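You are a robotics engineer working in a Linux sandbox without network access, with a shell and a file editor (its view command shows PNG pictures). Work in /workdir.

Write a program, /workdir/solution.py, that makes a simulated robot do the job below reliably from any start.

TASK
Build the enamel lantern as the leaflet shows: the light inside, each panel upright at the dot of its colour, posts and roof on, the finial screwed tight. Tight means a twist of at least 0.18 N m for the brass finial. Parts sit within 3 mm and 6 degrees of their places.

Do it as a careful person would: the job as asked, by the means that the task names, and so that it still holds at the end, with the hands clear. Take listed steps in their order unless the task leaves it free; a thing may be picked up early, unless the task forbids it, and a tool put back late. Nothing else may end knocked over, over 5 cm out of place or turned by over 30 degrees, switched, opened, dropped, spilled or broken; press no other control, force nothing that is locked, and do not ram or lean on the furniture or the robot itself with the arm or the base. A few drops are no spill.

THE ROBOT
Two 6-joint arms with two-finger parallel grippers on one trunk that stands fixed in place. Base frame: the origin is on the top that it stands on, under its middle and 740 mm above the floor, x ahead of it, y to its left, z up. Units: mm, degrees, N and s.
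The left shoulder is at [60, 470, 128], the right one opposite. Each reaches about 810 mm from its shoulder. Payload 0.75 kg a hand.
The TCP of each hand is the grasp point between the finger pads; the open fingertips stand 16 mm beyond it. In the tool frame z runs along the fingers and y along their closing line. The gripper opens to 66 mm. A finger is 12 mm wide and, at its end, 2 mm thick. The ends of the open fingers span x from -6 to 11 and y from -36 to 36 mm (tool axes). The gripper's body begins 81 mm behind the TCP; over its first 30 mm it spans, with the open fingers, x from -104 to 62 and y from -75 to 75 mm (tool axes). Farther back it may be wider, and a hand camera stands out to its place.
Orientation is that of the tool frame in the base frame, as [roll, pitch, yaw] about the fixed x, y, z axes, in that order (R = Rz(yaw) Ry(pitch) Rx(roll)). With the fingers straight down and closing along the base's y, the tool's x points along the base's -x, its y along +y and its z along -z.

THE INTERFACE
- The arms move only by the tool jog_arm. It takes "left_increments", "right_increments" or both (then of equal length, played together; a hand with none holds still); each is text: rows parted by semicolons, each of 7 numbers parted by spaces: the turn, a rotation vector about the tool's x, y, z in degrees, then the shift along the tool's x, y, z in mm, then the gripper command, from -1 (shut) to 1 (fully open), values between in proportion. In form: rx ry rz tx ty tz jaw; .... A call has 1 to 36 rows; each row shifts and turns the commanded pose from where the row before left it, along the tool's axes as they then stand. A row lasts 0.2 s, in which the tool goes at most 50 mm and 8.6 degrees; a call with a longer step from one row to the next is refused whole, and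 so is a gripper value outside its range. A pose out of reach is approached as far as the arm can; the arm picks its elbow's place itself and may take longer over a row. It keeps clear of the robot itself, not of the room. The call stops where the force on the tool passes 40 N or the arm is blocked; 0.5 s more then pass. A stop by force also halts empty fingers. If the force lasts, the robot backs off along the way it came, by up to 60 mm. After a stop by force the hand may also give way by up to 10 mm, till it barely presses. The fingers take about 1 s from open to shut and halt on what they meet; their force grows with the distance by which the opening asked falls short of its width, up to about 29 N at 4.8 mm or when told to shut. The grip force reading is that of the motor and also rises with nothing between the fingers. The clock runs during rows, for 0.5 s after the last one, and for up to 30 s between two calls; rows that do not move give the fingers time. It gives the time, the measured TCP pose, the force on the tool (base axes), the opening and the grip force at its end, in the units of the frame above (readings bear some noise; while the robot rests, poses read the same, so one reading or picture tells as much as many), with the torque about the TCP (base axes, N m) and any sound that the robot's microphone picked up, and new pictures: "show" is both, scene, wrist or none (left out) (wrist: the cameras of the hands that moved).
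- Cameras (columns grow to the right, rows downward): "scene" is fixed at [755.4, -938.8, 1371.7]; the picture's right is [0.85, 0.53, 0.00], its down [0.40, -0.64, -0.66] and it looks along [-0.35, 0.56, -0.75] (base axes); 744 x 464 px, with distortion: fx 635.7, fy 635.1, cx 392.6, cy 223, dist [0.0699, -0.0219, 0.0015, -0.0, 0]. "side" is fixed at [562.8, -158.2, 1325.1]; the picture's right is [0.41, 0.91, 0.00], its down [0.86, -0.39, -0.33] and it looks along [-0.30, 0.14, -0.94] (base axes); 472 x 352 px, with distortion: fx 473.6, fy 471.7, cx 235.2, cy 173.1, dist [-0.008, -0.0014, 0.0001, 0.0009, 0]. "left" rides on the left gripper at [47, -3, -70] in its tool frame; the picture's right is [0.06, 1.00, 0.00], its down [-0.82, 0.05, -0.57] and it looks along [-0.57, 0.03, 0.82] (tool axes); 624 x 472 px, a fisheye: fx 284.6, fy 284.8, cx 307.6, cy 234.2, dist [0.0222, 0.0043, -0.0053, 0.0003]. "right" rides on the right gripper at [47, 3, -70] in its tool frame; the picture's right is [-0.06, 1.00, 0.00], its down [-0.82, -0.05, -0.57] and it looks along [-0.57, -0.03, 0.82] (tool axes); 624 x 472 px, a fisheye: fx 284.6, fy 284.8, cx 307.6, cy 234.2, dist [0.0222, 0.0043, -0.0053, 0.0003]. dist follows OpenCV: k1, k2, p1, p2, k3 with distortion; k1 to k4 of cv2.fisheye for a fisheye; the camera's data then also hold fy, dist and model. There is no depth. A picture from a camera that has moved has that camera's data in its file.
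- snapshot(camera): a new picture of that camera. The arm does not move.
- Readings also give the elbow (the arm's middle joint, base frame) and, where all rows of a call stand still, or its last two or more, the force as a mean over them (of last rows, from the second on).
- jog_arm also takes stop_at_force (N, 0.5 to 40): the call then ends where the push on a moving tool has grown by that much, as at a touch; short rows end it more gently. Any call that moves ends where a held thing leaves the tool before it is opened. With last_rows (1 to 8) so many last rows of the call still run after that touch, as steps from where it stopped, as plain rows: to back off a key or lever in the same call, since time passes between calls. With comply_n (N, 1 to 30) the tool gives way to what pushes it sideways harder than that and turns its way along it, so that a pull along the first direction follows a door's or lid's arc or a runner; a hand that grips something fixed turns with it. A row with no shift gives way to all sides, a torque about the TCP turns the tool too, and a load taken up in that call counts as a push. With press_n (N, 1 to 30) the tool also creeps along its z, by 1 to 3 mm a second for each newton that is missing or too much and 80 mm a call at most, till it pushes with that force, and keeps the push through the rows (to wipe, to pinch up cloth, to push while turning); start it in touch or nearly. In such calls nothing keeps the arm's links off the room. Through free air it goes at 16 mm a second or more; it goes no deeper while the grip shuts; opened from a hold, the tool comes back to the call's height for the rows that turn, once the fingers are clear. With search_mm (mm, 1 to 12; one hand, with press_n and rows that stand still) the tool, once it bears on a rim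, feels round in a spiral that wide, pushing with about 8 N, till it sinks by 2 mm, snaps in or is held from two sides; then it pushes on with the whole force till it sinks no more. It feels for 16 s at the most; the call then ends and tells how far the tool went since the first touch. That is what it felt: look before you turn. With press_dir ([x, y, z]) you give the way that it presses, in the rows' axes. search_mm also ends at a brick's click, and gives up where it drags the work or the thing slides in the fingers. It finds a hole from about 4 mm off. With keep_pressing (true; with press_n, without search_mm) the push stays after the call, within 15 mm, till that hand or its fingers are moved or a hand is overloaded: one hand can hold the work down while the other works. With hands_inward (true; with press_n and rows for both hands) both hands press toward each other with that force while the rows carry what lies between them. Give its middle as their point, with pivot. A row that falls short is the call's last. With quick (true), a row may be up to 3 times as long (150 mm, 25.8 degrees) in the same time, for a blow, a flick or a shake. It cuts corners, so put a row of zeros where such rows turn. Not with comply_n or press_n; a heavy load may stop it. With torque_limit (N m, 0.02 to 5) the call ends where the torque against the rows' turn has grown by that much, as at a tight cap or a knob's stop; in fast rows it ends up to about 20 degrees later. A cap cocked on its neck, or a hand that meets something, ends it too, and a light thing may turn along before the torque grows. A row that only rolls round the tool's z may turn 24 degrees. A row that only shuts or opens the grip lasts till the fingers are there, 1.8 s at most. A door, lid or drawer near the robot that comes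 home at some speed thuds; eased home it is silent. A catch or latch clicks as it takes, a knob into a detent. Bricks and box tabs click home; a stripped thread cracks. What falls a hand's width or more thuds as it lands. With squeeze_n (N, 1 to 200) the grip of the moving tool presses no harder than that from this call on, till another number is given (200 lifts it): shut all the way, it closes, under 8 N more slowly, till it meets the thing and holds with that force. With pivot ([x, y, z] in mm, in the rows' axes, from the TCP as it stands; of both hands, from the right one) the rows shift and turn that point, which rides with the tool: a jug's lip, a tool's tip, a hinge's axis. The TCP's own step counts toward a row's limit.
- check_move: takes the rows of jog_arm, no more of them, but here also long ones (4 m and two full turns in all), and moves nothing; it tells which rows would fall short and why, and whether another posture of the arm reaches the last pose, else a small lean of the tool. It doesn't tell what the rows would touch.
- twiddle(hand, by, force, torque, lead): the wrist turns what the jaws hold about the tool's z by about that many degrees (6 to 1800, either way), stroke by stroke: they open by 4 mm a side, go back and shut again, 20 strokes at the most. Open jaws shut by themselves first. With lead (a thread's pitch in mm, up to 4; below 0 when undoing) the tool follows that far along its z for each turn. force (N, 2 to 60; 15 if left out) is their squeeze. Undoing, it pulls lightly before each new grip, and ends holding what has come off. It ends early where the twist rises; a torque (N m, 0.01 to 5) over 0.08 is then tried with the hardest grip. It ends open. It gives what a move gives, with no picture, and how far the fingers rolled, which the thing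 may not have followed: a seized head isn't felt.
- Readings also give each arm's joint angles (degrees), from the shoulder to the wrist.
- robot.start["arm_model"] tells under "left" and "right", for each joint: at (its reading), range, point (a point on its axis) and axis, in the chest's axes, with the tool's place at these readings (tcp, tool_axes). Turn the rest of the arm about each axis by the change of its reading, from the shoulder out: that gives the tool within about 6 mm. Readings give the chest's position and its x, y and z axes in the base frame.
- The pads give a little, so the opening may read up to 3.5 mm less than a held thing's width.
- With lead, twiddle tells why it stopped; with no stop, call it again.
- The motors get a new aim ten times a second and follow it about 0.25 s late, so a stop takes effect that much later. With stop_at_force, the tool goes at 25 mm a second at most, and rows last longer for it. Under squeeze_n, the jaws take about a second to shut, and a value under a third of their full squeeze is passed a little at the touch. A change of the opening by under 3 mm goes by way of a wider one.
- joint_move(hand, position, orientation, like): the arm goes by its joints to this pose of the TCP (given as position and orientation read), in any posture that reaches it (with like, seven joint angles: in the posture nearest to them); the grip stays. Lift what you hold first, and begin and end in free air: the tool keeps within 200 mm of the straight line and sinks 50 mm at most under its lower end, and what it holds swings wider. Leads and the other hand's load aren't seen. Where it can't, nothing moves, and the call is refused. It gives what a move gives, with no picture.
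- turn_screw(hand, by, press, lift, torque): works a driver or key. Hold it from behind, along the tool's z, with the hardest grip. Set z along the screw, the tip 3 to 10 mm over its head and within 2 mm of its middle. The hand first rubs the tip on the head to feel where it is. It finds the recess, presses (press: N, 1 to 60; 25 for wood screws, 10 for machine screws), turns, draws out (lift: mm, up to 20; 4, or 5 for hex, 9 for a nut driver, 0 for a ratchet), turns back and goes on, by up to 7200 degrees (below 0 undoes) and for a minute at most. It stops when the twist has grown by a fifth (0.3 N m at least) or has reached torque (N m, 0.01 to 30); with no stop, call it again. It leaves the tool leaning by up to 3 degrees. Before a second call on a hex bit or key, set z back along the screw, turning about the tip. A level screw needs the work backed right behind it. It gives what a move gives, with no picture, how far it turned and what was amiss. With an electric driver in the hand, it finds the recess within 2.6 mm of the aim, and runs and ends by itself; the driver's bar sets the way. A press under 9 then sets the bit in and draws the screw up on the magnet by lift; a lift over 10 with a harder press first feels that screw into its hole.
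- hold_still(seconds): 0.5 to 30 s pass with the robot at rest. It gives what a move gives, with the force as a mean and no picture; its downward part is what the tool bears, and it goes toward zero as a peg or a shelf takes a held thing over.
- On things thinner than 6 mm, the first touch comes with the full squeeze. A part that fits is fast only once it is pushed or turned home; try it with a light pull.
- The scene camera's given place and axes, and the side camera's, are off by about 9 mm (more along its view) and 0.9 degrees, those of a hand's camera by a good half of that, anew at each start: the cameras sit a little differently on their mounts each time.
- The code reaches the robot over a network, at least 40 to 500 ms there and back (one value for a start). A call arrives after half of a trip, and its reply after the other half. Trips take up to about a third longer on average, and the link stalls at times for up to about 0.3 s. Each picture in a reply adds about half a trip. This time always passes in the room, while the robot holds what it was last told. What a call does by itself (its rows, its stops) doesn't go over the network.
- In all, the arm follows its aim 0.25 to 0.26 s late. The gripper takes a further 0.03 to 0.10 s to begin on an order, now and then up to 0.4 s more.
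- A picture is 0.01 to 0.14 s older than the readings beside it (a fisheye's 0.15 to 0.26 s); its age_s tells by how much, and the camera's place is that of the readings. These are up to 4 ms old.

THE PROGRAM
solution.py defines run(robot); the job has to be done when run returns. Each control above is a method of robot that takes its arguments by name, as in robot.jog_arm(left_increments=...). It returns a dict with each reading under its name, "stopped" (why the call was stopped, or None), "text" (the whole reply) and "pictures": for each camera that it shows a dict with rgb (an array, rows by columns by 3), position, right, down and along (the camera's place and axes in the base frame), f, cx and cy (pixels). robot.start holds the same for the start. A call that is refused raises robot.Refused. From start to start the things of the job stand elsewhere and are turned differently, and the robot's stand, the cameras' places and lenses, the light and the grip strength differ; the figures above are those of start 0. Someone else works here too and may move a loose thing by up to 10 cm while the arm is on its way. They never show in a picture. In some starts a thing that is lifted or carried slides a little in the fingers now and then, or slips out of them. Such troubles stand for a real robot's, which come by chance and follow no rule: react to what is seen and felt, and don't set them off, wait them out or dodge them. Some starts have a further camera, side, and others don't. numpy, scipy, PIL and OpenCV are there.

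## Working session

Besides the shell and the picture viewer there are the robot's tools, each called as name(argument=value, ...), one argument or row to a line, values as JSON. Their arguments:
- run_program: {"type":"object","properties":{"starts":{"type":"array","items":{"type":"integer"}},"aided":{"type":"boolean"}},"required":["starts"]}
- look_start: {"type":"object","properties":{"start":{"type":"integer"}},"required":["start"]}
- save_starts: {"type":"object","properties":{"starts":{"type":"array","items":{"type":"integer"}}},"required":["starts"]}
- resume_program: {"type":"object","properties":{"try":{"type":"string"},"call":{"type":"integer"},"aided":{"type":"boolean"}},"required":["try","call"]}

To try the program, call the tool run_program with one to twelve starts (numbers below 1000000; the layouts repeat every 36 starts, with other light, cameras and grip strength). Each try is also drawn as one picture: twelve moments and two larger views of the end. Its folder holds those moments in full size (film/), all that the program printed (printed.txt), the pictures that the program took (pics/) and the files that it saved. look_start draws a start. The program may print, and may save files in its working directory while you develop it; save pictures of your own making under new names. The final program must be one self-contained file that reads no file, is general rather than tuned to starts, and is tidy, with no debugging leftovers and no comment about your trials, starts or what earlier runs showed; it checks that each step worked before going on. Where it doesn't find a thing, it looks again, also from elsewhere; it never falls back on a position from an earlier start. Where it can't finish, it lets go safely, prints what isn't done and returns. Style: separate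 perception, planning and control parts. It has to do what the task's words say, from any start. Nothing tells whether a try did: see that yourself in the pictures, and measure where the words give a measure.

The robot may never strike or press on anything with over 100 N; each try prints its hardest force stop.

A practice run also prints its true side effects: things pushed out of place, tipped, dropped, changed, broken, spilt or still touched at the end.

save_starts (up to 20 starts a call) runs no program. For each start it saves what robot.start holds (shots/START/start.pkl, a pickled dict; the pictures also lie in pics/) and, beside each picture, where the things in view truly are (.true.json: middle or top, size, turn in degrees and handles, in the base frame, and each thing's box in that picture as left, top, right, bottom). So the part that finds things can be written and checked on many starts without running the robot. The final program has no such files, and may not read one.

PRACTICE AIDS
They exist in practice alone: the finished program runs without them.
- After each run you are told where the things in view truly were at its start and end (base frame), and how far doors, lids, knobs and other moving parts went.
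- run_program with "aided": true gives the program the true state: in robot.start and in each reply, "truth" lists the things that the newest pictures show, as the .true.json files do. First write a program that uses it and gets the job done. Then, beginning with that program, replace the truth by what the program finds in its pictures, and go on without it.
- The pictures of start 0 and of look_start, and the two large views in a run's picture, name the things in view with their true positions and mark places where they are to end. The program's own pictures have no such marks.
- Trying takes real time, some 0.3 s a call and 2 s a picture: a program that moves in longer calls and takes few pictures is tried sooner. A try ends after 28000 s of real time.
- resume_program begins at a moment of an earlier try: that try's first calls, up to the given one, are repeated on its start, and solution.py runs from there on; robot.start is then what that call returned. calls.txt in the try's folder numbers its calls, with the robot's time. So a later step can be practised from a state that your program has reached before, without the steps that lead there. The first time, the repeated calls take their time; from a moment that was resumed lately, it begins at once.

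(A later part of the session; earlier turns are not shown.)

```bash
cd /workdir; cat src/40_perception.py
```

```text
# ----------------------------------------------------------------------------------------------
# Perception
# ----------------------------------------------------------------------------------------------

def sample(image, pixels):
    """The image's values at pixels given as an array of rows by columns by 2."""
    return cv2.remap(image, pixels.astype(np.float32), None, cv2.INTER_LINEAR, borderMode=cv2.BORDER_REPLICATE)


def hue_within(hue, low, high, soft):
    return ramp(abs(wrapped(hue - (low + high) / 2)), (high - low) / 2 + soft, (high - low) / 2)


# How much a pixel looks like each material, from its hue, saturation and value.
COLOURS = {
    "brass": lambda h, s, v: hue_within(h, 30, 62, 8) * ramp(s, 0.3, 0.5) * ramp(v, 0.15, 0.3),
    "gleam": lambda h, s, v: ramp(v - cv2.GaussianBlur(v, (0, 0), 3), -0.02, 0.12),
    "grey": lambda h, s, v: np.maximum(ramp(s, 0.22, 0.12), ramp(v, 0.3, 0.2)),
    "red": lambda h, s, v: hue_within(h, -14, 12, 8) * ramp(s, 0.25, 0.45) * ramp(v, 0.1, 0.2),
    "blue": lambda h, s, v: hue_within(h, 215, 260, 12) * ramp(s, 0.25, 0.45) * ramp(v, 0.05, 0.12),
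    "teal": lambda h, s, v: hue_within(h, 158, 195, 10) * ramp(s, 0.35, 0.6) * ramp(v, 0.05, 0.12),
    "cream": lambda h, s, v: hue_within(h, 33, 65, 10) * ramp(s, 0.55, 0.42) * ramp(s, 0.03, 0.1) * ramp(v, 0.4, 0.55),
    "pale": lambda h, s, v: ramp(s, 0.5, 0.38) * ramp(v, 0.5, 0.68) * (1 - hue_within(h, 100, 180, 20) * ramp(s, 0.1, 0.2)),
    "yellow": lambda h, s, v: hue_within(h, 38, 62, 8) * ramp(s, 0.2, 0.4) * ramp(v, 0.12, 0.25),
    "enamel": lambda h, s, v: np.max([COLOURS[name](h, s, v) for name in ("brass", "blue", "teal")], 0),
}
ENAMELS = tuple(PANELS)
LEANS = sorted(np.arange(-8, 8.1, 0.25), key=abs)


class View:
    """A hand camera's picture and where it was taken."""

    def __init__(self, arm, joints, opening, picture):
        self.arm, self.joints, self.opening = arm, joints, opening
        self.rgb = np.asarray(picture["rgb"], np.float32)
        self.focal = np.array([picture["f"], picture["fy"]])
        self.centre = np.array([picture["cx"], picture["cy"]])
        self.distortion = np.r_[np.asarray(picture["dist"])[::-1], 1]
        self.colours = {}
        self.refresh()

    def refresh(self):
        """Takes over the arm's present calibration."""
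        self.tool = self.arm.pose(self.joints)
        self.camera = self.tool @ self.arm.mount
        self.eye = self.camera[:3, 3]
        blind = np.ones(self.rgb.shape[:2], np.uint8)
        cv2.circle(blind, tuple(map(int, self.centre)), int(1.14 * self.focal[0]), 0, -1)
        blind[[0, -1]] = blind[:, [0, -1]] = 1
        self.field = 1 - cv2.dilate(blind, np.ones((9, 9))).astype(np.float32)
        for outline in Fingers(self.opening).outlines():
            cv2.fillPoly(blind, [np.round(self.project(carry(self.tool, outline))).astype(np.int32)], 1)
        self.clear = 1 - cv2.dilate(blind, np.ones((9, 9))).astype(np.float32)

    def project(self, points):
        seen = (points - self.eye) @ self.camera[:3, :3]
        radius = np.hypot(seen[..., 0], seen[..., 1]) + 1e-9
        angle = np.minimum(np.arctan2(radius, seen[..., 2]), 1.7)
        scale = angle * np.polyval(self.distortion, angle * angle) / radius
        return seen[..., :2] * scale[..., None] * self.focal + self.centre

    def shows(self, points, blockers=()):
        """Which points are in the picture and hidden neither by a finger nor by these solids."""
        pixels = self.project(points)[None]
        between = abs((points - self.tool[:3, 3]) @ self.tool[:3, 1]) < self.opening / 2 + 2
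        shown = np.where(between, sample(self.field, pixels)[0], sample(self.clear, pixels)[0]) > 0.5
        for solid in blockers:
            shown &= ~solid.hides(self.eye, points)
        return shown

    def edges_of(self, shape, pose, blockers):
        edges = shape.edges(carry(inv(pose), self.eye))
        return edges.where(self.shows(carry(pose, edges.points), blockers)) if len(edges.points) else edges

    def colour(self, name):
        if name not in self.colours:
            smooth = cv2.GaussianBlur(self.rgb / 255, (0, 0), 0.7)
            hsv = cv2.split(cv2.cvtColor(smooth, cv2.COLOR_RGB2HSV))
            self.colours[name] = COLOURS[name](*hsv).astype(np.float32)
        return self.colours[name]

    def normals(self, edges, pose):
        """The edges' pixels, and the outward normals there."""
        pixels = self.project(carry(pose, edges.points))
        along = unit(self.project(carry(pose, edges.points + 0.05 * edges.along)) - pixels)
        outward = self.project(carry(pose, edges.points + 0.05 * edges.outward)) - pixels
        normals = along[:, ::-1] * [-1, 1]
        return pixels, normals * np.where((normals * outward).sum(1) < 0, -1, 1)[:, None]

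    def find_edges(self, edges, pixels, normals, reach):
        """Seeks an edge along each normal: how far off it lies in pixels, and its contrast."""
        step, span = 0.25, 3
        offsets = np.arange(-reach - 1, reach + 1.01, step)
        across = normals[:, None, ::-1] * [-1, 1]
        line = pixels[:, None] + offsets[:, None] * normals[:, None]
        profile = sum(cv2.remap(self.rgb, (line + k * across).astype(np.float32), None, cv2.INTER_CUBIC,
                                borderMode=cv2.BORDER_REPLICATE) for k in (-1, 0, 1)) / 3
        drop = edges.drop((profile[:, :-2 * span] - profile[:, 2 * span:]).swapaxes(0, 1)).T
        offsets = offsets[span:-span]
        middle = drop[:, 1:-1]
        peaks = np.where((middle >= drop[:, :-2]) & (middle > drop[:, 2:]), middle, 0)
        best = (peaks * np.exp(-0.5 * (offsets[1:-1] / (0.8 * reach)) ** 2)).argmax(1)
        rows = np.arange(len(best))
        before, at, after = (drop[rows, best + k] for k in range(3))
        fine = np.clip(0.5 * (before - after) / np.minimum(before - 2 * at + after, -1e-6), -1, 1)
        return offsets[best + 1] + step * fine, peaks[rows, best]


# share: the part of the edges in view that were found where the pose puts them; support: their
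# number, weighed by how sharp and how near they are; information: the inverse covariance of the
# pose's twist about the pivot.
Fit = namedtuple("Fit", "pose share support information")
FINE, WIDE = (3, 2, 1.5, 1.5), (7, 5, 4, 3, 2, 1.5, 1.5)


def fit_edges(shape, guess, views, spread, reaches=WIDE, blockers=(), pivot=None, prior=None, masked=True):
    """Moves a shape from the guess till its edges lie on those in the views.

    The pose is expected to differ from the prior (else the guess) by a twist of about `spread`, in
    the frame `pivot` (else its own)."""
    prior = guess if prior is None else prior
    pivot = prior if pivot is None else pivot
    inner = inv(pivot) @ prior
    state = twist(inv(pivot) @ guess @ inv(inner))
    information = stiffness = np.diag(1 / np.square(spread))
    noise = 0.5 if len(views) == 1 else 1.0
    errors, sought = np.zeros(0), 0
    for step, reach in enumerate(reaches):
        pose = pivot @ motion(state) @ inner
        if step in (0, 3):
            shown = [view.edges_of(shape, pose, blockers) if masked else shape.edges(None) for view in views]
        matches, sought = [], sum(len(edges.points) for edges in shown)
        for view, edges in zip(views, shown):
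            if len(edges.points):
                pixels, normals = view.normals(edges, pose)
                offsets, contrast = view.find_edges(edges, pixels, normals, reach)
                good = contrast > 9
                matches.append((view, edges.points[good], (pixels + offsets[:, None] * normals)[good],
                                normals[good], ramp(contrast[good], 0, 35)))
        if not sum(len(match[1]) for match in matches):
            return Fit(pose, 0.0, 0, stiffness)

        moved = np.array([pivot @ motion(state + nudge) @ inner for nudge in 0.01 * np.eye(7, 6, -1)])
        misses = np.hstack([((view.project(carry_each(moved, points)) - pixels) * normals).sum(2)
                            for view, points, pixels, normals, _ in matches])
        errors, slopes = misses[0], (misses[1:] - misses[0]).T / 0.01
        trust = np.concatenate([match[4] for match in matches])
        change = np.zeros(6)
        for scale in (0.6, 0.4, 0.3, 0.25, 0.25):
            weights = trust / (1 + ((errors + slopes @ change) / (2 * noise * scale * reach)) ** 2) / noise ** 2
            information = slopes.T @ (weights[:, None] * slopes) + stiffness
            change = -np.linalg.solve(information, slopes.T @ (weights * errors) + stiffness @ state)
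        state, errors = state + change, errors + slopes @ change
    support = trust @ np.exp(-0.5 * (errors / noise) ** 2)
    return Fit(pivot @ motion(state) @ inner, (abs(errors) < 1.5 * noise).sum() / sought, support, information)


def search(shape, views, stances, low, high, step=2.5, known=(), count=4, apart=10):
    """The best places of a shape between two corners (x, y), as a list of poses.

    Each stance is a pose at x = y = 0.  The shape's marks are (colour, weight, points); the
    outlines of the known solids are left out of the pictures."""
    margin = int(max(norm(carry(stance, points)[:, :2], axis=1).max()
                     for stance in stances for _, _, points in shape.marks) / step) + 2
    xs, ys = (np.arange(a - margin * step, b + (margin + 1) * step, step) for a, b in zip(low, high))
    cells = np.stack(np.meshgrid(xs, ys, [0.0], indexing="ij"), -1)[:, :, 0]
    size = len(xs) - 2 * margin, len(ys) - 2 * margin
    masks = [uncovered(view, known) for view in views]
    names = sorted({name for name, _, _ in shape.marks})
    layers = {}

    def layer(level):
        if level not in layers:
            pixels = [view.project(cells + level * step * Z) for view in views]
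            seen = [sample(mask, p) for mask, p in zip(masks, pixels)]
            total = np.maximum(sum(seen), min(2, len(views)))
            layers[level] = {name: sum(s * sample(view.colour(name), p)
                                       for view, p, s in zip(views, pixels, seen)) / total for name in names}
        return layers[level]

    scores = np.zeros((len(stances), *size), np.float32)
    for score, stance in zip(scores, stances):
        for name, weight, points in shape.marks:
            places = np.round(carry(stance, points) / step).astype(int) + [margin, margin, 0]
            score += weight / len(places) * sum(layer(k)[name][i:i + size[0], j:j + size[1]] for i, j, k in places)
    cells, found = cells[margin:-margin, margin:-margin], []
    while len(found) < count and scores.max() > 0:
        index, i, j = np.unravel_index(scores.argmax(), scores.shape)
        found.append(shifted(stances[index], cells[i, j]))
        near = norm(cells - cells[i, j], axis=2) < apart
        for score, stance in zip(scores, stances):
            if angle_between(stance[:3, 2], stances[index][:3, 2]) < 20:
                score[near] = 0
    return found


def marks_score(marks, poses, views, masks):
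    """For each pose of a shape, how well the views show the colours that mark it."""
    scores = np.zeros(len(poses))
    for name, weight, points in marks:
        pixels = [view.project(carry_each(poses, points)) for view in views]
        seen = [sample(mask, p) for mask, p in zip(masks, pixels)]
        shown = sum(s * sample(view.colour(name), p) for view, p, s in zip(views, pixels, seen))
        scores += weight * (shown / np.maximum(sum(seen), min(2, len(views)))).mean(1)
    return scores


def picture_score(panel, poses, view):
    """For each pose, how well the view correlates with the picture on the panel's near face."""
    behind = ((view.eye - poses[:, :3, 3]) * poses[:, :3, 0]).sum(1) < 0
    faces = np.where(behind[:, None, None], poses @ spun(180), poses)
    opponents = np.array([[0.4, 1, 0.6], [0.4, -1, 0.6], [0.4, 0, -1.2]], np.float32)
    seen = sample(view.rgb, view.project(carry_each(faces, panel.FACE))).reshape(-1, *panel.picture.shape)
    seen, painted, scores = seen @ opponents, panel.picture[None] @ opponents, 0
    for axes in ((1, 2), 1):  # against the whole face's mean colour, and against each row's
        a, b = (values - values.mean(axes, keepdims=True) for values in (seen, painted))
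        scores += 0.5 * (a * b).sum((1, 2, 3)) / np.sqrt((a * a).sum((1, 2, 3)) * (b * b).sum() + 1e3)
    return scores


def outline_score(shape, poses, view, blockers):
    """For each of some poses near the first, how much sharper the view is across the edges than along them."""
    edges = view.edges_of(shape, poses[0], blockers)
    if not len(edges.points):
        return np.zeros(len(poses))
    normals, pixels = view.normals(edges, poses[0])[1], view.project(carry_each(poses, edges.points))
    across, along = (sample(view.rgb, pixels - step) - sample(view.rgb, pixels + step)
                     for step in (normals, normals[:, ::-1] * [-1, 1]))
    drop = edges.drop(across) - 0.7 * norm(along, axis=2)
    return (drop / (abs(drop) + 25)).mean(1)


def shake(score, centre, width, rounds):
    """Shakes a twist, less and less, toward where it scores best: (score, twist)."""
    chance, scatter = np.random.default_rng(0), np.diag(np.square(width))
    for _ in range(rounds):
        trials = np.vstack([centre, chance.multivariate_normal(centre, scatter, 160)])
        scores = score(trials)
        best = np.argsort(scores)[-16:]
        steps, centre = trials[best] - centre, trials[best].mean(0)
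        scatter = 0.25 * scatter + 0.9 * np.cov(steps.T) + 0.1 * steps.T @ steps / len(steps)
    return scores[best].mean(), centre


def polish(shape, pose, views, spread, known=()):
    """Moves a pose to where the shape's marks score best: (score, pose)."""
    masks = [uncovered(view, known) for view in views]
    pivot, inner = pose @ frame(position=shape.middle), frame(position=-shape.middle)
    score, best = shake(lambda trials: marks_score(shape.marks, pivot @ motions(trials) @ inner, views, masks)
                        - 0.004 * ((trials / spread) ** 2).sum(1), np.zeros(6), spread, 10)
    return score, pivot @ motion(best) @ inner


# colours and outline tell, from 0 to about 1, how much what is seen there looks like the part.
Sighting = namedtuple("Sighting", "pose colours outline")


def track(part, guess, view, spread, pivot=None, blockers=()):
    """Finds a part in one view, where it has moved from the guess by a twist of about `spread` in the
    frame `pivot` (else about its middle)."""
    spread = np.array(spread, float)
    pivot = guess @ frame(position=part.middle) if pivot is None else pivot
    inner, weight = inv(pivot) @ guess, 0.3 if part.picture is None else 1.0
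    marks = [(name, share, points[shown]) for name, share, points in part.marks
             if (shown := view.shows(carry(guess, points), blockers)).any()]

    def colours(poses):
        if part.picture is None:
            return marks_score(marks, poses, [view], [view.field])
        return picture_score(part, poses, view)

    def score(trials):
        poses = pivot @ motions(trials) @ inner
        return (weight * colours(poses) + 1.5 * outline_score(part, poses, view, blockers)
                - 0.05 * np.log1p(((5 * trials / (spread + 3)) ** 2).sum(1)) - 0.01 * ((trials / spread) ** 2).sum(1))

    trials = np.random.default_rng(0).normal(0, spread, (600, 6))
    scores, starts = colours(pivot @ motions(trials) @ inner), [np.zeros(6)]
    for _ in range(2):
        starts.append(trials[scores.argmax()])
        scores[norm((trials - starts[-1]) / (spread + 1), axis=1) < 0.8] = -1
    width = np.minimum(spread, 0.7 + spread / 5)
    rough = max((shake(score, start, width, 5) for start in starts), key=lambda found: found[0])[1]
    pose = pivot @ motion(shake(score, rough, width / 3, 3)[1]) @ inner
    pose = fit_edges(part, pose, [view], np.minimum(spread, 0.7), (2, 1.5, 1.5), blockers, pivot).pose
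    return Sighting(pose, colours(pose[None])[0], 1.5 * outline_score(part, pose[None], view, blockers)[0])


def uncovered(view, solids):
    """The part of a view that shows neither the fingers nor these solids."""
    mask = view.clear.copy()
    for solid in solids:
        hull = cv2.convexHull(np.round(view.project(solid.outline())).astype(np.int32))
        cv2.fillConvexPoly(mask, hull, 0)
        cv2.polylines(mask, [hull], True, 0, 3)
    return mask


def fit_part(part, guess, views, blockers, slop=None, reaches=WIDE):
    return fit_edges(part, guess, views, part.slop if slop is None else slop, reaches, blockers,
                     pivot=guess @ frame(position=part.middle))


def try_place(part, pose, views, known):
    """Refines a place where a part may be: how well it then matches the views, and its pose."""
    score, rough = polish(part, pose, views, part.slop, known)
    if score < 0.4:
        return 0, pose
    fit = fit_part(part, rough, views, known, reaches=(9, 6, 4, 3, 2, 1.5))
    sound = fit.share > 0.35 and angle_between(fit.pose[:3, 2], rough[:3, 2]) < 35
    return score + fit.share if sound else 0, fit.pose


def find_parts(part, count, views, low, high, known):
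    """The poses of up to so many parts that the known solids do not account for."""
    found, before = [], -1
    while before < len(found) < count:
        before = len(found)
        for pose in search(part, views, part.stances, low, high, 3.0, known, count + 5, 0.7 * part.width):
            if len(found) < count and all(solid.distance(carry(pose, part.middle)) > 5 for solid in known):
                match, pose = try_place(part, pose, views, known)
                if match > 1:
                    found.append(pose)
                    known = known + [solid.moved(pose) for solid in part.solids]
    return found


def find_stance(part, near, views, known):
    """The pose of a part that may lie any way round, near a point; None if the views show none."""
    poses = search(part, views, part.stances, near[:2] - 30, near[:2] + 30, known=known, count=12)
    match, pose = max((try_place(part, pose, views, known) for pose in poses), key=lambda tried: tried[0],
                      default=(0, None))
    if match < 1:
        return None
    middle = frame(position=part.middle)
    return levelled(pose @ middle) @ inv(middle) if angle_between(pose[:3, 2], Z) < 7 else pose


def plain_spots(views, known):
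    """Points on the table round which the views show one even surface."""
    spots = grid(range(60, 331, 30), range(-390, 391, 30), [0])
    discs = spots[:, None] + rings((8, 16, 24), (TRAY_TOP / 2,), 16)
    unevenness = []
    for view in views:
        pixels = view.project(discs)
        seen = np.log(sample(cv2.GaussianBlur(view.rgb, (0, 0), 1.5), pixels) + 20)
        shown = sample(uncovered(view, known), pixels).min(1) > 0.5
        unevenness.append(np.where(shown, np.ptp(seen, axis=1).max(1), np.inf))
    return spots[np.sort(unevenness, axis=0)[1] < 0.22]


def colour_shares(points, facing, views, blockers):
    """How much these points on a flat face, with this normal, look like each of the enamel's colours."""
    total, weight = np.zeros(len(ENAMELS)), 1e-6
    for view in views:
        shown = view.shows(points, blockers) * ramp(abs(unit(view.eye - points) @ facing), 0.15, 0.6)
        total += [shown @ sample(view.colour(name), view.project(points)[None])[0] for name in ENAMELS]
        weight += shown.sum()
    return total / weight


def deal_colours(shares):
    """Names the colour of each row of shares so that no colour comes more than twice."""
    rows, columns = linear_sum_assignment(np.repeat(shares, 2, axis=1), maximize=True)
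    return [ENAMELS[column // 2] for column in columns]


def squared(part, held):
    """A part's pose in the tool frame as the shut fingers leave it: centred and flat on the pads."""
    pads = carry(inv(held), PAD)
    across = held[:3, 1] if isinstance(part, Panel) else unit(Y - held[1, 2] * held[:3, 2])
    across = across * np.sign(across[1])
    rotation = turn(unit(np.cross(across, Y)) * angle_between(across, Y)) @ held[:3, :3]
    position = PAD - rotation @ pads
    return frame(rotation, position * [1, 0, 1])


def lean_scores(panel, pose, view, blockers):
    """For each of LEANS, how well the view shows the panel leaning by that much in its slot."""
    hinge = frame(position=panel.entry / 2 * Z)
    poses = np.array([pose @ hinge @ spun(lean, Y) @ inv(hinge) for lean in LEANS])
    return 0.5 * picture_score(panel, poses, view) + 1.5 * outline_score(panel, poses, view, blockers)


def sight_mount(view):
    """The camera's place on the hand, as the outline of the fingers in this view tells it."""
    fingers = Fingers(view.opening)
    edges = fingers.edges(None)
    shade = cv2.GaussianBlur(np.log(view.rgb.mean(2) + 15), (0, 0), 1.5)
    normals = view.normals(edges, view.tool)[1]
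    offset = np.zeros(3)
    for step, steps in ((2.0, (7, 7, 13)), (0.6, (3, 3, 4))):
        lattice = np.array(list(itertools.product(*(range(-n, n + 1) for n in steps))))
        trials = offset + step * lattice @ view.arm.mount[:3, :3].T
        pixels = view.project(carry(view.tool, edges.points + trials[:, None]))
        rise = sample(shade, pixels + 2 * normals) - sample(shade, pixels - 2 * normals)
        offset = trials[np.clip(rise, -1, 1).mean(1).argmax()]
    pivot = shifted(view.camera, view.tool[:3, :3] @ offset)
    found = fit_edges(fingers, view.tool @ frame(position=offset), [view], [0.3] * 3 + [3] * 3,
                      pivot=pivot, masked=False)
    return found._replace(pose=inv(found.pose) @ view.camera)


def calibrate_mount(arm, views):
    """Sets the camera's place on the hand from those views that show the fingers well."""
    fits = [sight_mount(view) for view in views]
    good = [twist(inv(arm.mount) @ fit.pose) for fit in fits if fit.share > 0.6]
    if not good:
        raise Trouble(f"the {arm.side} camera does not show its fingers clearly")
    arm.mount = arm.mount @ motion(np.median(good, 0))
    for view in views:
        view.refresh()


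def calibrate_arms(arms, views, fits):
    """Sets the arms' errors so that all views show one base standing on the table.

    Returns that base's pose and how far each view is from it, in standard deviations."""
    mounts = [arm.mount for arm in arms]
    base = levelled(fits[0].pose)
    base[2, 3] = 0
    for floor in (0.7, 0.09, 0.09):
        seen = [inv(view.camera) @ nearest_turn(fit.pose, base, 60) for view, fit in zip(views, fits)]
        noise = np.diag(np.square([floor, floor, 0.06, 0.3, 0.3, 0.35]))
        whitening = [inv(np.linalg.cholesky(inv(fit.information) + noise)) for fit in fits]
        base, errors = adjust_arms(arms, mounts, base, list(zip(views, seen, whitening)))
        for view in views:
            view.refresh()
        fits = [fit_edges(Base(), base, [view], [1, 1, 1, 3, 3, 3]) for view in views]
    return base, errors


def adjust_arms(arms, mounts, base, sightings):
    """The least-squares step of calibrate_arms."""
    spread = np.array([1.5, 0.7, 0.5, 2.5, 1.2, 4, 4, 4, 3, 0.15, 0.15, 0.15, 0.5, 0.5, 0.8])

    def apply(values):
        for arm, mount, own in zip(arms, mounts, values[3:].reshape(len(arms), -1) * spread):
            arm.offsets, arm.shift, arm.mount = own[:6], own[6:9], mount @ motion(own[9:])
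        return base @ motion([0, 0, *values[:3], 0])

    def misses(values):
        moved = apply(values)
        return np.array([whitening @ twist(inv(view.arm.pose(view.joints) @ view.arm.mount @ pose) @ moved)
                         for view, pose, whitening in sightings])

    values = np.zeros(3 + len(arms) * len(spread))
    for loss in ("linear", "soft_l1", "cauchy"):
        values = least_squares(lambda v: np.r_[misses(v).ravel(), v[3:]], values, loss=loss, f_scale=2.5,
                               max_nfev=8).x
    errors = norm(misses(values), axis=1)
    return apply(values), errors


def spot_base(view, around, span):
    """Seeks the bare base within a span of a point, with an arm not yet calibrated: a fit, or None."""
    base = Base(with_rod=False)
    stances = [shifted(spun(yaw), z * Z) for yaw in range(0, 60, 4) for z in (-15, 0, 15)]
    for pose in search(base, [view], stances, around[:2] - span, around[:2] + span, 2.0, count=5):
        pose = polish(base, pose, [view], [4, 4, 2, 3, 3, 6])[1]
        fit = fit_edges(base, pose, [view], [4, 4, 4, 10, 10, 10], (4, 3, 3, 2, 2, 1.5, 1.5))
        if fit.share > 0.7 and fit.support > 110:
            return fit
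    return None


def nearest_turn(pose, to, period):
    """The pose, turned about its z axis by whole periods to lie as near as can be to another."""
    apart = bearing((inv(pose) @ to)[:3, 0])
    return pose @ spun(apart - wrapped(apart, period))
```

```bash
cd /workdir; cat src/50_planning.py src/60_control.py
```

```text
# ----------------------------------------------------------------------------------------------
# Planning
# ----------------------------------------------------------------------------------------------

ROW_SHIFT, ROW_TURN = 42.0, 11.0  # the most that the tool goes in one row
TRANSIT_MARGIN = 16.0


def gaps(balls, solids):
    """Each ball's distance from the nearest solid, up to 50 mm."""
    least = np.full(len(balls), 50.0)
    low, high = balls[:, :3].min(0) - 90, balls[:, :3].max(0) + 90
    for solid in solids:
        middle = solid.pose[:3, 3]
        if norm(np.clip(middle, low, high) - middle) < norm(solid.half):
            least = np.minimum(least, solid.distance(balls[:, :3]) - balls[:, 3])
    return least


def carry_balls(pose, balls):
    return np.c_[carry(pose, balls[:, :3]), balls[:, 3]]


def link_balls(arm, joints):
    corner, elbow, wrist, _ = arm.links(joints + arm.offsets)
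    across = 28 * unit(np.cross(Z, wrist - arm.shoulder))
    return np.vstack([*((*(at + side), 32) for at in (corner, elbow) for side in (across, -across)),
                      ball_row((*elbow, 42), (*wrist, 36), 7)])


def straight(arm, start, pose, count):
    """Readings at so many even steps of the tool's straight way to a pose; None if out of range."""
    first = arm.pose(start)
    swing = twist(inv(first) @ pose)[:3]
    path = [arm.joints(frame(first[:3, :3] @ turn(swing * part), first[:3, 3] * (1 - part) + pose[:3, 3] * part),
                       spare=-4) for part in np.linspace(0, 1, count + 1)[1:]]
    return None if any(joints is None for joints in path) else [start, *path]


def rows_needed(arm, a, b):
    poses = [arm.drawn_pose(joints) for joints in np.linspace(a, b, 4)]
    steps = np.array([twist(inv(p) @ q) for p, q in zip(poses, poses[1:])])
    return 3 * max(norm(steps[:, :3], axis=1).max() / ROW_TURN, norm(steps[:, 3:], axis=1).max() / ROW_SHIFT)


class Router:
    """Finds ways for an arm among solids, with its fingers at an opening and a load in them."""

    def __init__(self, arm, solids, opening, load=np.zeros((0, 4))):
        self.arm, self.solids = arm, solids
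        self.balls = np.vstack([finger_balls(opening), BODY_BALLS, load])

    def clearance(self, *postures):
        balls = [b for joints in postures for b in (carry_balls(self.arm.pose(joints), self.balls),
                                                    link_balls(self.arm, joints))]
        return gaps(np.vstack(balls), self.solids).min()

    def column(self, joints):
        """The readings on the way straight up from here, as far as that is free."""
        column, least = [joints], min(self.clearance(joints) - 2.5, TRANSIT_MARGIN)
        for height in range(12, 300, 12):
            above = self.arm.joints(shifted(self.arm.pose(joints), height * Z), spare=-4)
            if above is None or self.clearance(above) < least:
                break
            column.append(above)
        return column

    def is_free(self, a, b, margin):
        count = int(3.5 * rows_needed(self.arm, a, b)) + 2
        postures = np.linspace(a, b, count)
        return all(self.clearance(*postures[k::4]) > margin for k in range(min(4, count)))

    def route(self, start, goal):
        """The legs of a short free way, each a list of readings; None if there is none."""
        for margin in (TRANSIT_MARGIN, TRANSIT_MARGIN / 2):
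            if self.is_free(start, goal, margin):
                return [[start, goal]]
            legs = self.detour(self.column(start), self.column(goal), margin)
            if legs:
                return legs
        return None

    def detour(self, up, down, margin):
        """Up one column, across by way of at most two further points, and down the other."""
        def exits(column):
            free = [k for k, joints in enumerate(column) if self.clearance(joints) > margin + 1]
            return sorted({*free[:1], *free[1::3], *free[-1:]})

        rises, falls = exits(up), exits(down)
        if not rises or not falls:
            return None
        nodes = [up[k] for k in rises] + [down[k] for k in falls] + self.waypoints(up[0], down[0], margin)
        size, first = len(nodes), len(rises)
        places = np.array([self.arm.drawn_pose(joints)[:3, 3] for joints in nodes])
        cost = 3 + np.hypot(norm(places[:, None] - places, axis=2) / ROW_SHIFT,
                            norm(np.array(nodes)[:, None] - nodes, axis=2) / ROW_TURN / 2)
        enter, leave = np.full(size, np.inf), np.full(size, np.inf)
        enter[:first], leave[first:first + len(falls)] = 0.3 * np.array(rises), 0.3 * np.array(falls)
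        tested = set()
        while len(tested) < 400:
            totals, steps = enter, []
            for _ in range(3):
                options = totals[:, None] + np.where(np.eye(size), 0, cost)
                steps.append(options.argmin(0))
                totals = options.min(0)
            if np.isinf((totals + leave).min()):
                break
            way = [int((totals + leave).argmin())]
            for step in reversed(steps):
                way.insert(0, int(step[way[0]]))
            hops = [(a, b) for a, b in zip(way, way[1:]) if a != b]
            for a, b in set(hops) - tested:
                tested.add((a, b))
                if not self.is_free(nodes[a], nodes[b], margin):
                    cost[a, b] = np.inf
            if all(np.isfinite(cost[hop]) for hop in hops):
                legs = [up[:rises[way[0]] + 1], *([nodes[a], nodes[b]] for a, b in hops),
                        down[falls[way[-1] - first]::-1]]
                return [leg for leg in legs if len(leg) > 1]
        return None

    def waypoints(self, start, goal, margin):
        points = []
        for part, up, angle in itertools.product((0.3, 0.7), (0, 70, 150), (None, 0, 90, 180, 270)):
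            offset = up * Z + (0 if angle is None else 100 * heading(angle))
            joints = self.arm.joints(shifted(self.arm.pose(start + part * (goal - start)), offset))
            if joints is not None and self.clearance(joints) > margin + 4:
                points.append(joints)
        return points


def look_pose(arm, target, rotation, distance, above=12):
    """The tool's pose that shows the target so many degrees above the picture's middle."""
    ray = rotation @ arm.mount[:3, :3] @ turn(above * X) @ Z
    return frame(rotation, target - distance * ray - rotation @ arm.mount[:3, 3])


def look_options(router, target, distance, leans=(-15, 5, 25), rolls=(-20, 0, 20)):
    """Readings at which the camera sees the target from that far."""
    options = []
    for yaw, lean, roll in itertools.product(range(-180, 180, 30), leans, rolls):
        joints = router.arm.joints(look_pose(router.arm, target, tool_rotation(yaw, lean, roll), distance), 4)
        if joints is not None and abs(joints[5]) < 125 and router.clearance(joints) > TRANSIT_MARGIN + 4:
            options.append(joints)
    return options


def spread_out(options, features, count):
    """So many options whose features lie far apart, the first option among them."""
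    features = np.array(features)
    chosen = [0]
    while len(chosen) < min(count, len(options)):
        chosen.append(int(norm(features[:, None] - features[chosen], axis=2).min(1).argmax()))
    return [options[k] for k in chosen]


def tour(start, postures):
    """The postures in the order that takes the least turning."""
    return min(itertools.permutations(postures),
               key=lambda order: abs(np.diff([start, *order], axis=0)).max(1).sum())


STRADDLE = 42.0  # the opening that takes in a panel however it leans
RUN_UP, HOVER = 30.0, 4.0  # how far above a part or its seat the hand takes aim, and checks its aim


@dataclass(eq=False)
class Thing:
    """A part on the table; seat is its pose in the base's frame once it is fitted."""
    part: Part
    pose: np.ndarray
    seat: np.ndarray = None

    def __str__(self):
        return self.part.name

    @property
    def solids(self):
        return [solid.moved(self.pose) for solid in self.part.solids]


class World:
    """What is known of the table."""

    def __init__(self):
        self.base_pose, self.dots = None, None
        self.things, self.clutter, self.spots = [], [], []  # spots: where a thing can be set down

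    def set_base(self, pose):
        self.base_pose = pose
        for thing in self.fitted():
            thing.pose = pose @ thing.seat

    def fitted(self, part=None):
        return [thing for thing in self.things if thing.seat is not None and part in (None, thing.part)]

    def loose(self, part):
        return [thing for thing in self.things if thing.seat is None and thing.part is part]

    def thing_solids(self, without=None):
        return [solid for thing in self.things if thing is not without for solid in thing.solids]

    def solids(self, without=None):
        return [solid.moved(self.base_pose) for solid in BASE.solids] + self.thing_solids(without)

    def obstacles(self, without=None):
        return [TABLE, *FIXTURES, *self.clutter, *self.solids(without)]


def way_in(part, goal):
    """A part's poses on its way to a goal: where it takes aim, where it turns straight down, where
    its aim is checked, and where it is let go."""
    return [goal @ frame(position=at) for at in ((part.aside, 0, part.entry + RUN_UP), (0, 0, part.entry + 3 * HOVER),
                                                 (0, 0, part.entry + HOVER), (0, 0, max(part.release, 0)))]


def way_down(pose):
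    return [shifted(pose, height * Z) for height in (RUN_UP, 0)]


def effort(router, poses, slack):
    """How awkward it is to lead the tool through these poses; infinite where it cannot be done with
    that much slack, in degrees at the joints and in tenths of it in mm round the hand."""
    corners = []
    for pose in poses:
        corners.append(router.arm.joints(pose, spare=slack))
        if corners[-1] is None:
            return np.inf
    steps = [joints for a, b, p, q in zip(corners, corners[1:], poses, poses[1:])
             for joints in np.linspace(a, b, 2 + int(norm(p[:3, 3] - q[:3, 3]) / 20))]
    gap = router.clearance(*steps)
    spare = np.minimum(corners - JOINT_LOW, JOINT_HIGH - corners).min(0)
    if gap <= max(0.3 * slack, -0.5):
        return np.inf
    return 8 / (gap + 1) + ramp(spare, 18, 0).sum() + abs(corners[-1][5]) / 400


def ranked_holds(router, part, way, grip, slack=5.0):
    """The turns of a grip that lead a part along a way, as (effort, hold) with the easiest first."""
    holds = [spun(angle) @ grip for angle in part.turns]
    rated = [(effort(router, [pose @ hold for pose in way], slack), hold) for hold in holds]
    return sorted((pair for pair in rated if np.isfinite(pair[0])), key=lambda pair: pair[0])


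def carrier(arm, world, thing, held):
    """The router for an arm that carries the thing at this pose in the tool frame."""
    return Router(arm, world.obstacles(thing), thing.part.width, carry_balls(held, thing.part.balls))


def plan_delivery(arm, world, thing, held, start, way, spin):
    """The spin, this one if it will do, with which a carried thing gets to a way and along it."""
    placer, router = Router(arm, world.obstacles(thing), thing.part.width + 4), carrier(arm, world, thing, held)
    for slack in (2, -2):
        holds = [hold for _, hold in ranked_holds(placer, thing.part, way, spin @ inv(held), slack)]
        holds.sort(key=lambda hold: not np.allclose(hold @ held, spin))
        for hold in holds[:4]:
            if router.route(start, arm.joints(way[0] @ hold, slack)):
                return hold @ held
    return None


# hold: the tool's pose in the part's frame; spin: the part's turn about its axis at the goal.
Transfer = namedtuple("Transfer", "side thing hold spin")


def plan_transfer(arms, world, things, way, choices):
    """The easiest transfer of one of these like things along a way, by one of these grips, with the
    first arm that can do it; None if none can."""
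    part = things[0].part
    for arm in arms:
        options, places = [], {}
        for thing, (rank, choice) in itertools.product(things, enumerate(choices)):
            obstacles = world.obstacles(thing)
            picks = ranked_holds(Router(arm, obstacles, part.width + 14), part, way_down(thing.pose), choice)[:2]
            if picks and rank not in places:
                places[rank] = ranked_holds(Router(arm, obstacles, part.width + 4), part, way, choice)[:3]
            options += [(a + b + 0.25 * rank, thing, pick, place) for a, pick in picks for b, place in places[rank]]
        for _, thing, pick, place in sorted(options, key=lambda option: option[0])[:12]:
            start, goal = arm.joints(way_down(thing.pose)[0] @ pick), arm.joints(way[0] @ place)
            if carrier(arm, world, thing, inv(pick)).route(start, goal):
                return Transfer(arm.side, thing, pick, place @ inv(pick))
    return None


def plan_staging(arms, world, thing, way):
    """For a thing that cannot be taken along a way from where it is: the transfer that stands it on
    a spot from which it can, and that spot; None if there is none."""
    part, obstacles = thing.part, world.obstacles(thing)
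    routers = [Router(arm, obstacles, part.width + 14) for arm in arms]
    takers = [(router, choice) for router in routers for choice in part.grips if ranked_holds(router, part, way, choice)]
    spots = [spot for spot in world.spots if min(solid.distance(spot + 20 * Z) for solid in obstacles[1:]) > 45]
    for spot in sorted(spots, key=lambda spot: norm(spot - thing.pose[:3, 3])):
        down = way_down(frame(position=spot + TRAY_TOP * Z))[:1] + [frame(position=spot)]
        if any(len(ranked_holds(router, part, down, choice, 8)) > 4 for router, choice in takers):
            transfer = plan_transfer(arms, world, [thing], down, part.spare_grips)
            if transfer:
                return transfer, down
    return None


def plan_straddle(arm, world, panel):
    """The effort and the hold with which open fingers come down on both faces of a standing panel."""
    router = Router(arm, world.obstacles(panel), STRADDLE)
    options = [(cost + 0.02 * abs(lean) + 0.1 * abs(roll), hold)
               for lean, roll in itertools.product(range(-30, 31, 10), (0, 8, -8))
               for cost, hold in ranked_holds(router, panel.part, way_down(panel.pose), grip(105, lean, roll, 90), 3)]
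    return min(options, key=lambda option: option[0], default=(np.inf, None))


# ----------------------------------------------------------------------------------------------
# Control
# ----------------------------------------------------------------------------------------------

# How far each joint trails its command because of friction.
PLAY = np.array([0.4, 0.8, 0.45, 0.25, 0.3, 0.4])
SWING = np.array([0.6, 0.5, 0.5, 0.6, 0.6, 0.8])


class Hand:
    """Drives one arm through lists of joint readings, making up for the joints' friction."""

    def __init__(self, robot, side):
        self.robot, self.side = robot, side
        self.arm = Arm(side, robot.start)
        self.read(robot.start)
        self.aim = self.joints  # the readings that the present command should lead to
        self.slack = np.zeros(6)  # which way each joint trails, from -1 to 1
        self.asked_opening = FULL_OPENING

    def read(self, reply):
        self.reply = reply
        self.joints = self.arm.drawn_joints(self.arm.read_pose(reply))
        self.opening = reply[self.side + "_opening"]

    @property
    def pose(self):
        return self.arm.pose(self.joints)

    def view(self):
        """The picture that came with the last reply."""
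        return View(self.arm, self.joints, self.opening, self.reply["pictures"][self.side])

    def rows(self, path):
        rows, before = [], self.arm.drawn_pose(self.aim + PLAY * self.slack)
        for joints in path:
            self.slack = np.clip(self.slack + (joints - self.aim) / 0.08, -1, 1)
            self.aim = joints
            pose = self.arm.drawn_pose(joints + PLAY * self.slack)
            rows.append(np.r_[twist(inv(before) @ pose), self.asked_opening / FULL_OPENING * 2 - 1])
            before = pose
        return np.array(rows)

    def play(self, path, touching=False, look=False, **options):
        """Goes through the readings, one a row.  A move in free air corrects the aim by its outcome."""
        rows = self.rows([*path, *[path[-1]] * 5] if look else path)
        if norm(rows[:, :3], axis=1).max() > 8.5 or norm(rows[:, 3:6], axis=1).max() > 49:
            options["quick"] = True
        for first in range(0, len(rows), 36):
            if look and first + 36 >= len(rows):
                options["show"] = "wrist"
            text = ";".join(" ".join(f"{value:.4f}" for value in row) for row in rows[first:first + 36])
            self.read(self.robot.jog_arm(**{self.side + "_increments": text}, **options))
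            if self.reply["stopped"]:
                self.aim, self.slack = self.joints, np.zeros(6)
                raise Trouble(f"the {self.side} arm stopped: {self.reply['stopped']}")
        if not touching:
            self.aim = self.joints
        return self.view() if look else None

    def paced(self, leg, speed=1.0):
        """Rows along a leg that begin and end gently."""
        leg = np.array(leg)
        length = sum(rows_needed(self.arm, a, b) for a, b in zip(leg, leg[1:])) / speed
        count = int(np.ceil(length + min(2, 2 * np.sqrt(length))))
        pace = np.minimum(np.minimum(np.arange(count) + 1, count - np.arange(count)), 3)
        at = np.cumsum(pace) / pace.sum() * (len(leg) - 1)
        return list(np.array([np.interp(at, np.arange(len(leg)), column) for column in leg.T]).T)

    def travel(self, router, goal, speed=1.0, look=False):
        legs = router.route(self.joints, goal)
        if legs is None:
            raise Trouble(f"there is no free way for the {self.side} arm")
        return self.play([joints for leg in legs for joints in self.paced(leg, speed)], look=look)

    def reach(self, pose):
        joints = self.arm.joints(pose, spare=-4)
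        if joints is None:
            raise Trouble(f"the {self.side} arm does not reach that far")
        return joints

    def line(self, start, poses, pitch):
        """Rows from these readings straight through the poses, about pitch apart."""
        path = [start]
        for pose in poses:
            step = twist(inv(self.arm.pose(path[-1])) @ pose)
            leg = straight(self.arm, path[-1], pose, int(max(norm(step[3:]), 3 * norm(step[:3])) / pitch) + 1)
            if leg is None:
                raise Trouble(f"the {self.side} arm does not reach that far")
            path += leg[1:]
        return path[1:]

    def slide(self, poses, pitch, **options):
        return self.play(self.line(self.aim, poses, pitch), **options)

    def run_in(self, poses, back=(), **options):
        """Goes by way of `back` to the first pose, swings out a little and comes slowly through the
        rest.  Each joint so arrives from one side, and friction acts the same on every try."""
        first = self.reach(poses[0])
        ahead = self.line(first, poses[1:], 2.5)
        way = np.where(ahead[len(ahead) // 2] - first < -0.1, -1, 1)
        swing = [first - part * SWING * way for part in (0.5, 1, 1, 0.67, 0.33, 0)]
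        return self.play(self.line(self.aim, [*back, poses[0]], 7) + swing + ahead, **options)

    def arrive(self, router, pose):
        """Travels to a pose and comes the last of the way slowly from above; returns the view there."""
        goal = self.reach(pose)
        above = self.arm.joints(shifted(pose, 10 * Z), spare=-3)
        if above is None or router.clearance(above) < min(router.clearance(goal), 4):
            return self.travel(router, goal, look=True)
        self.travel(router, above)
        return self.run_in([self.arm.pose(above), pose], look=True)

    def roll(self, angle, advance=0.0, pace=20.0, **options):
        """Turns the hand about its own axis while it advances along it."""
        count = int(abs(angle) / pace) + 1
        poses = [self.arm.pose(self.aim) @ frame(position=advance * (k + 1) / count * Z) for k in range(count)]
        path = [self.reach(pose) + np.eye(6)[5] * self.arm.sign * angle * (k + 1) / count for k, pose in enumerate(poses)]
        return self.play(path, touching=True, **options)

    def set_opening(self, opening):
        self.asked_opening = min(opening, FULL_OPENING)
        self.play([self.aim], touching=True)
```

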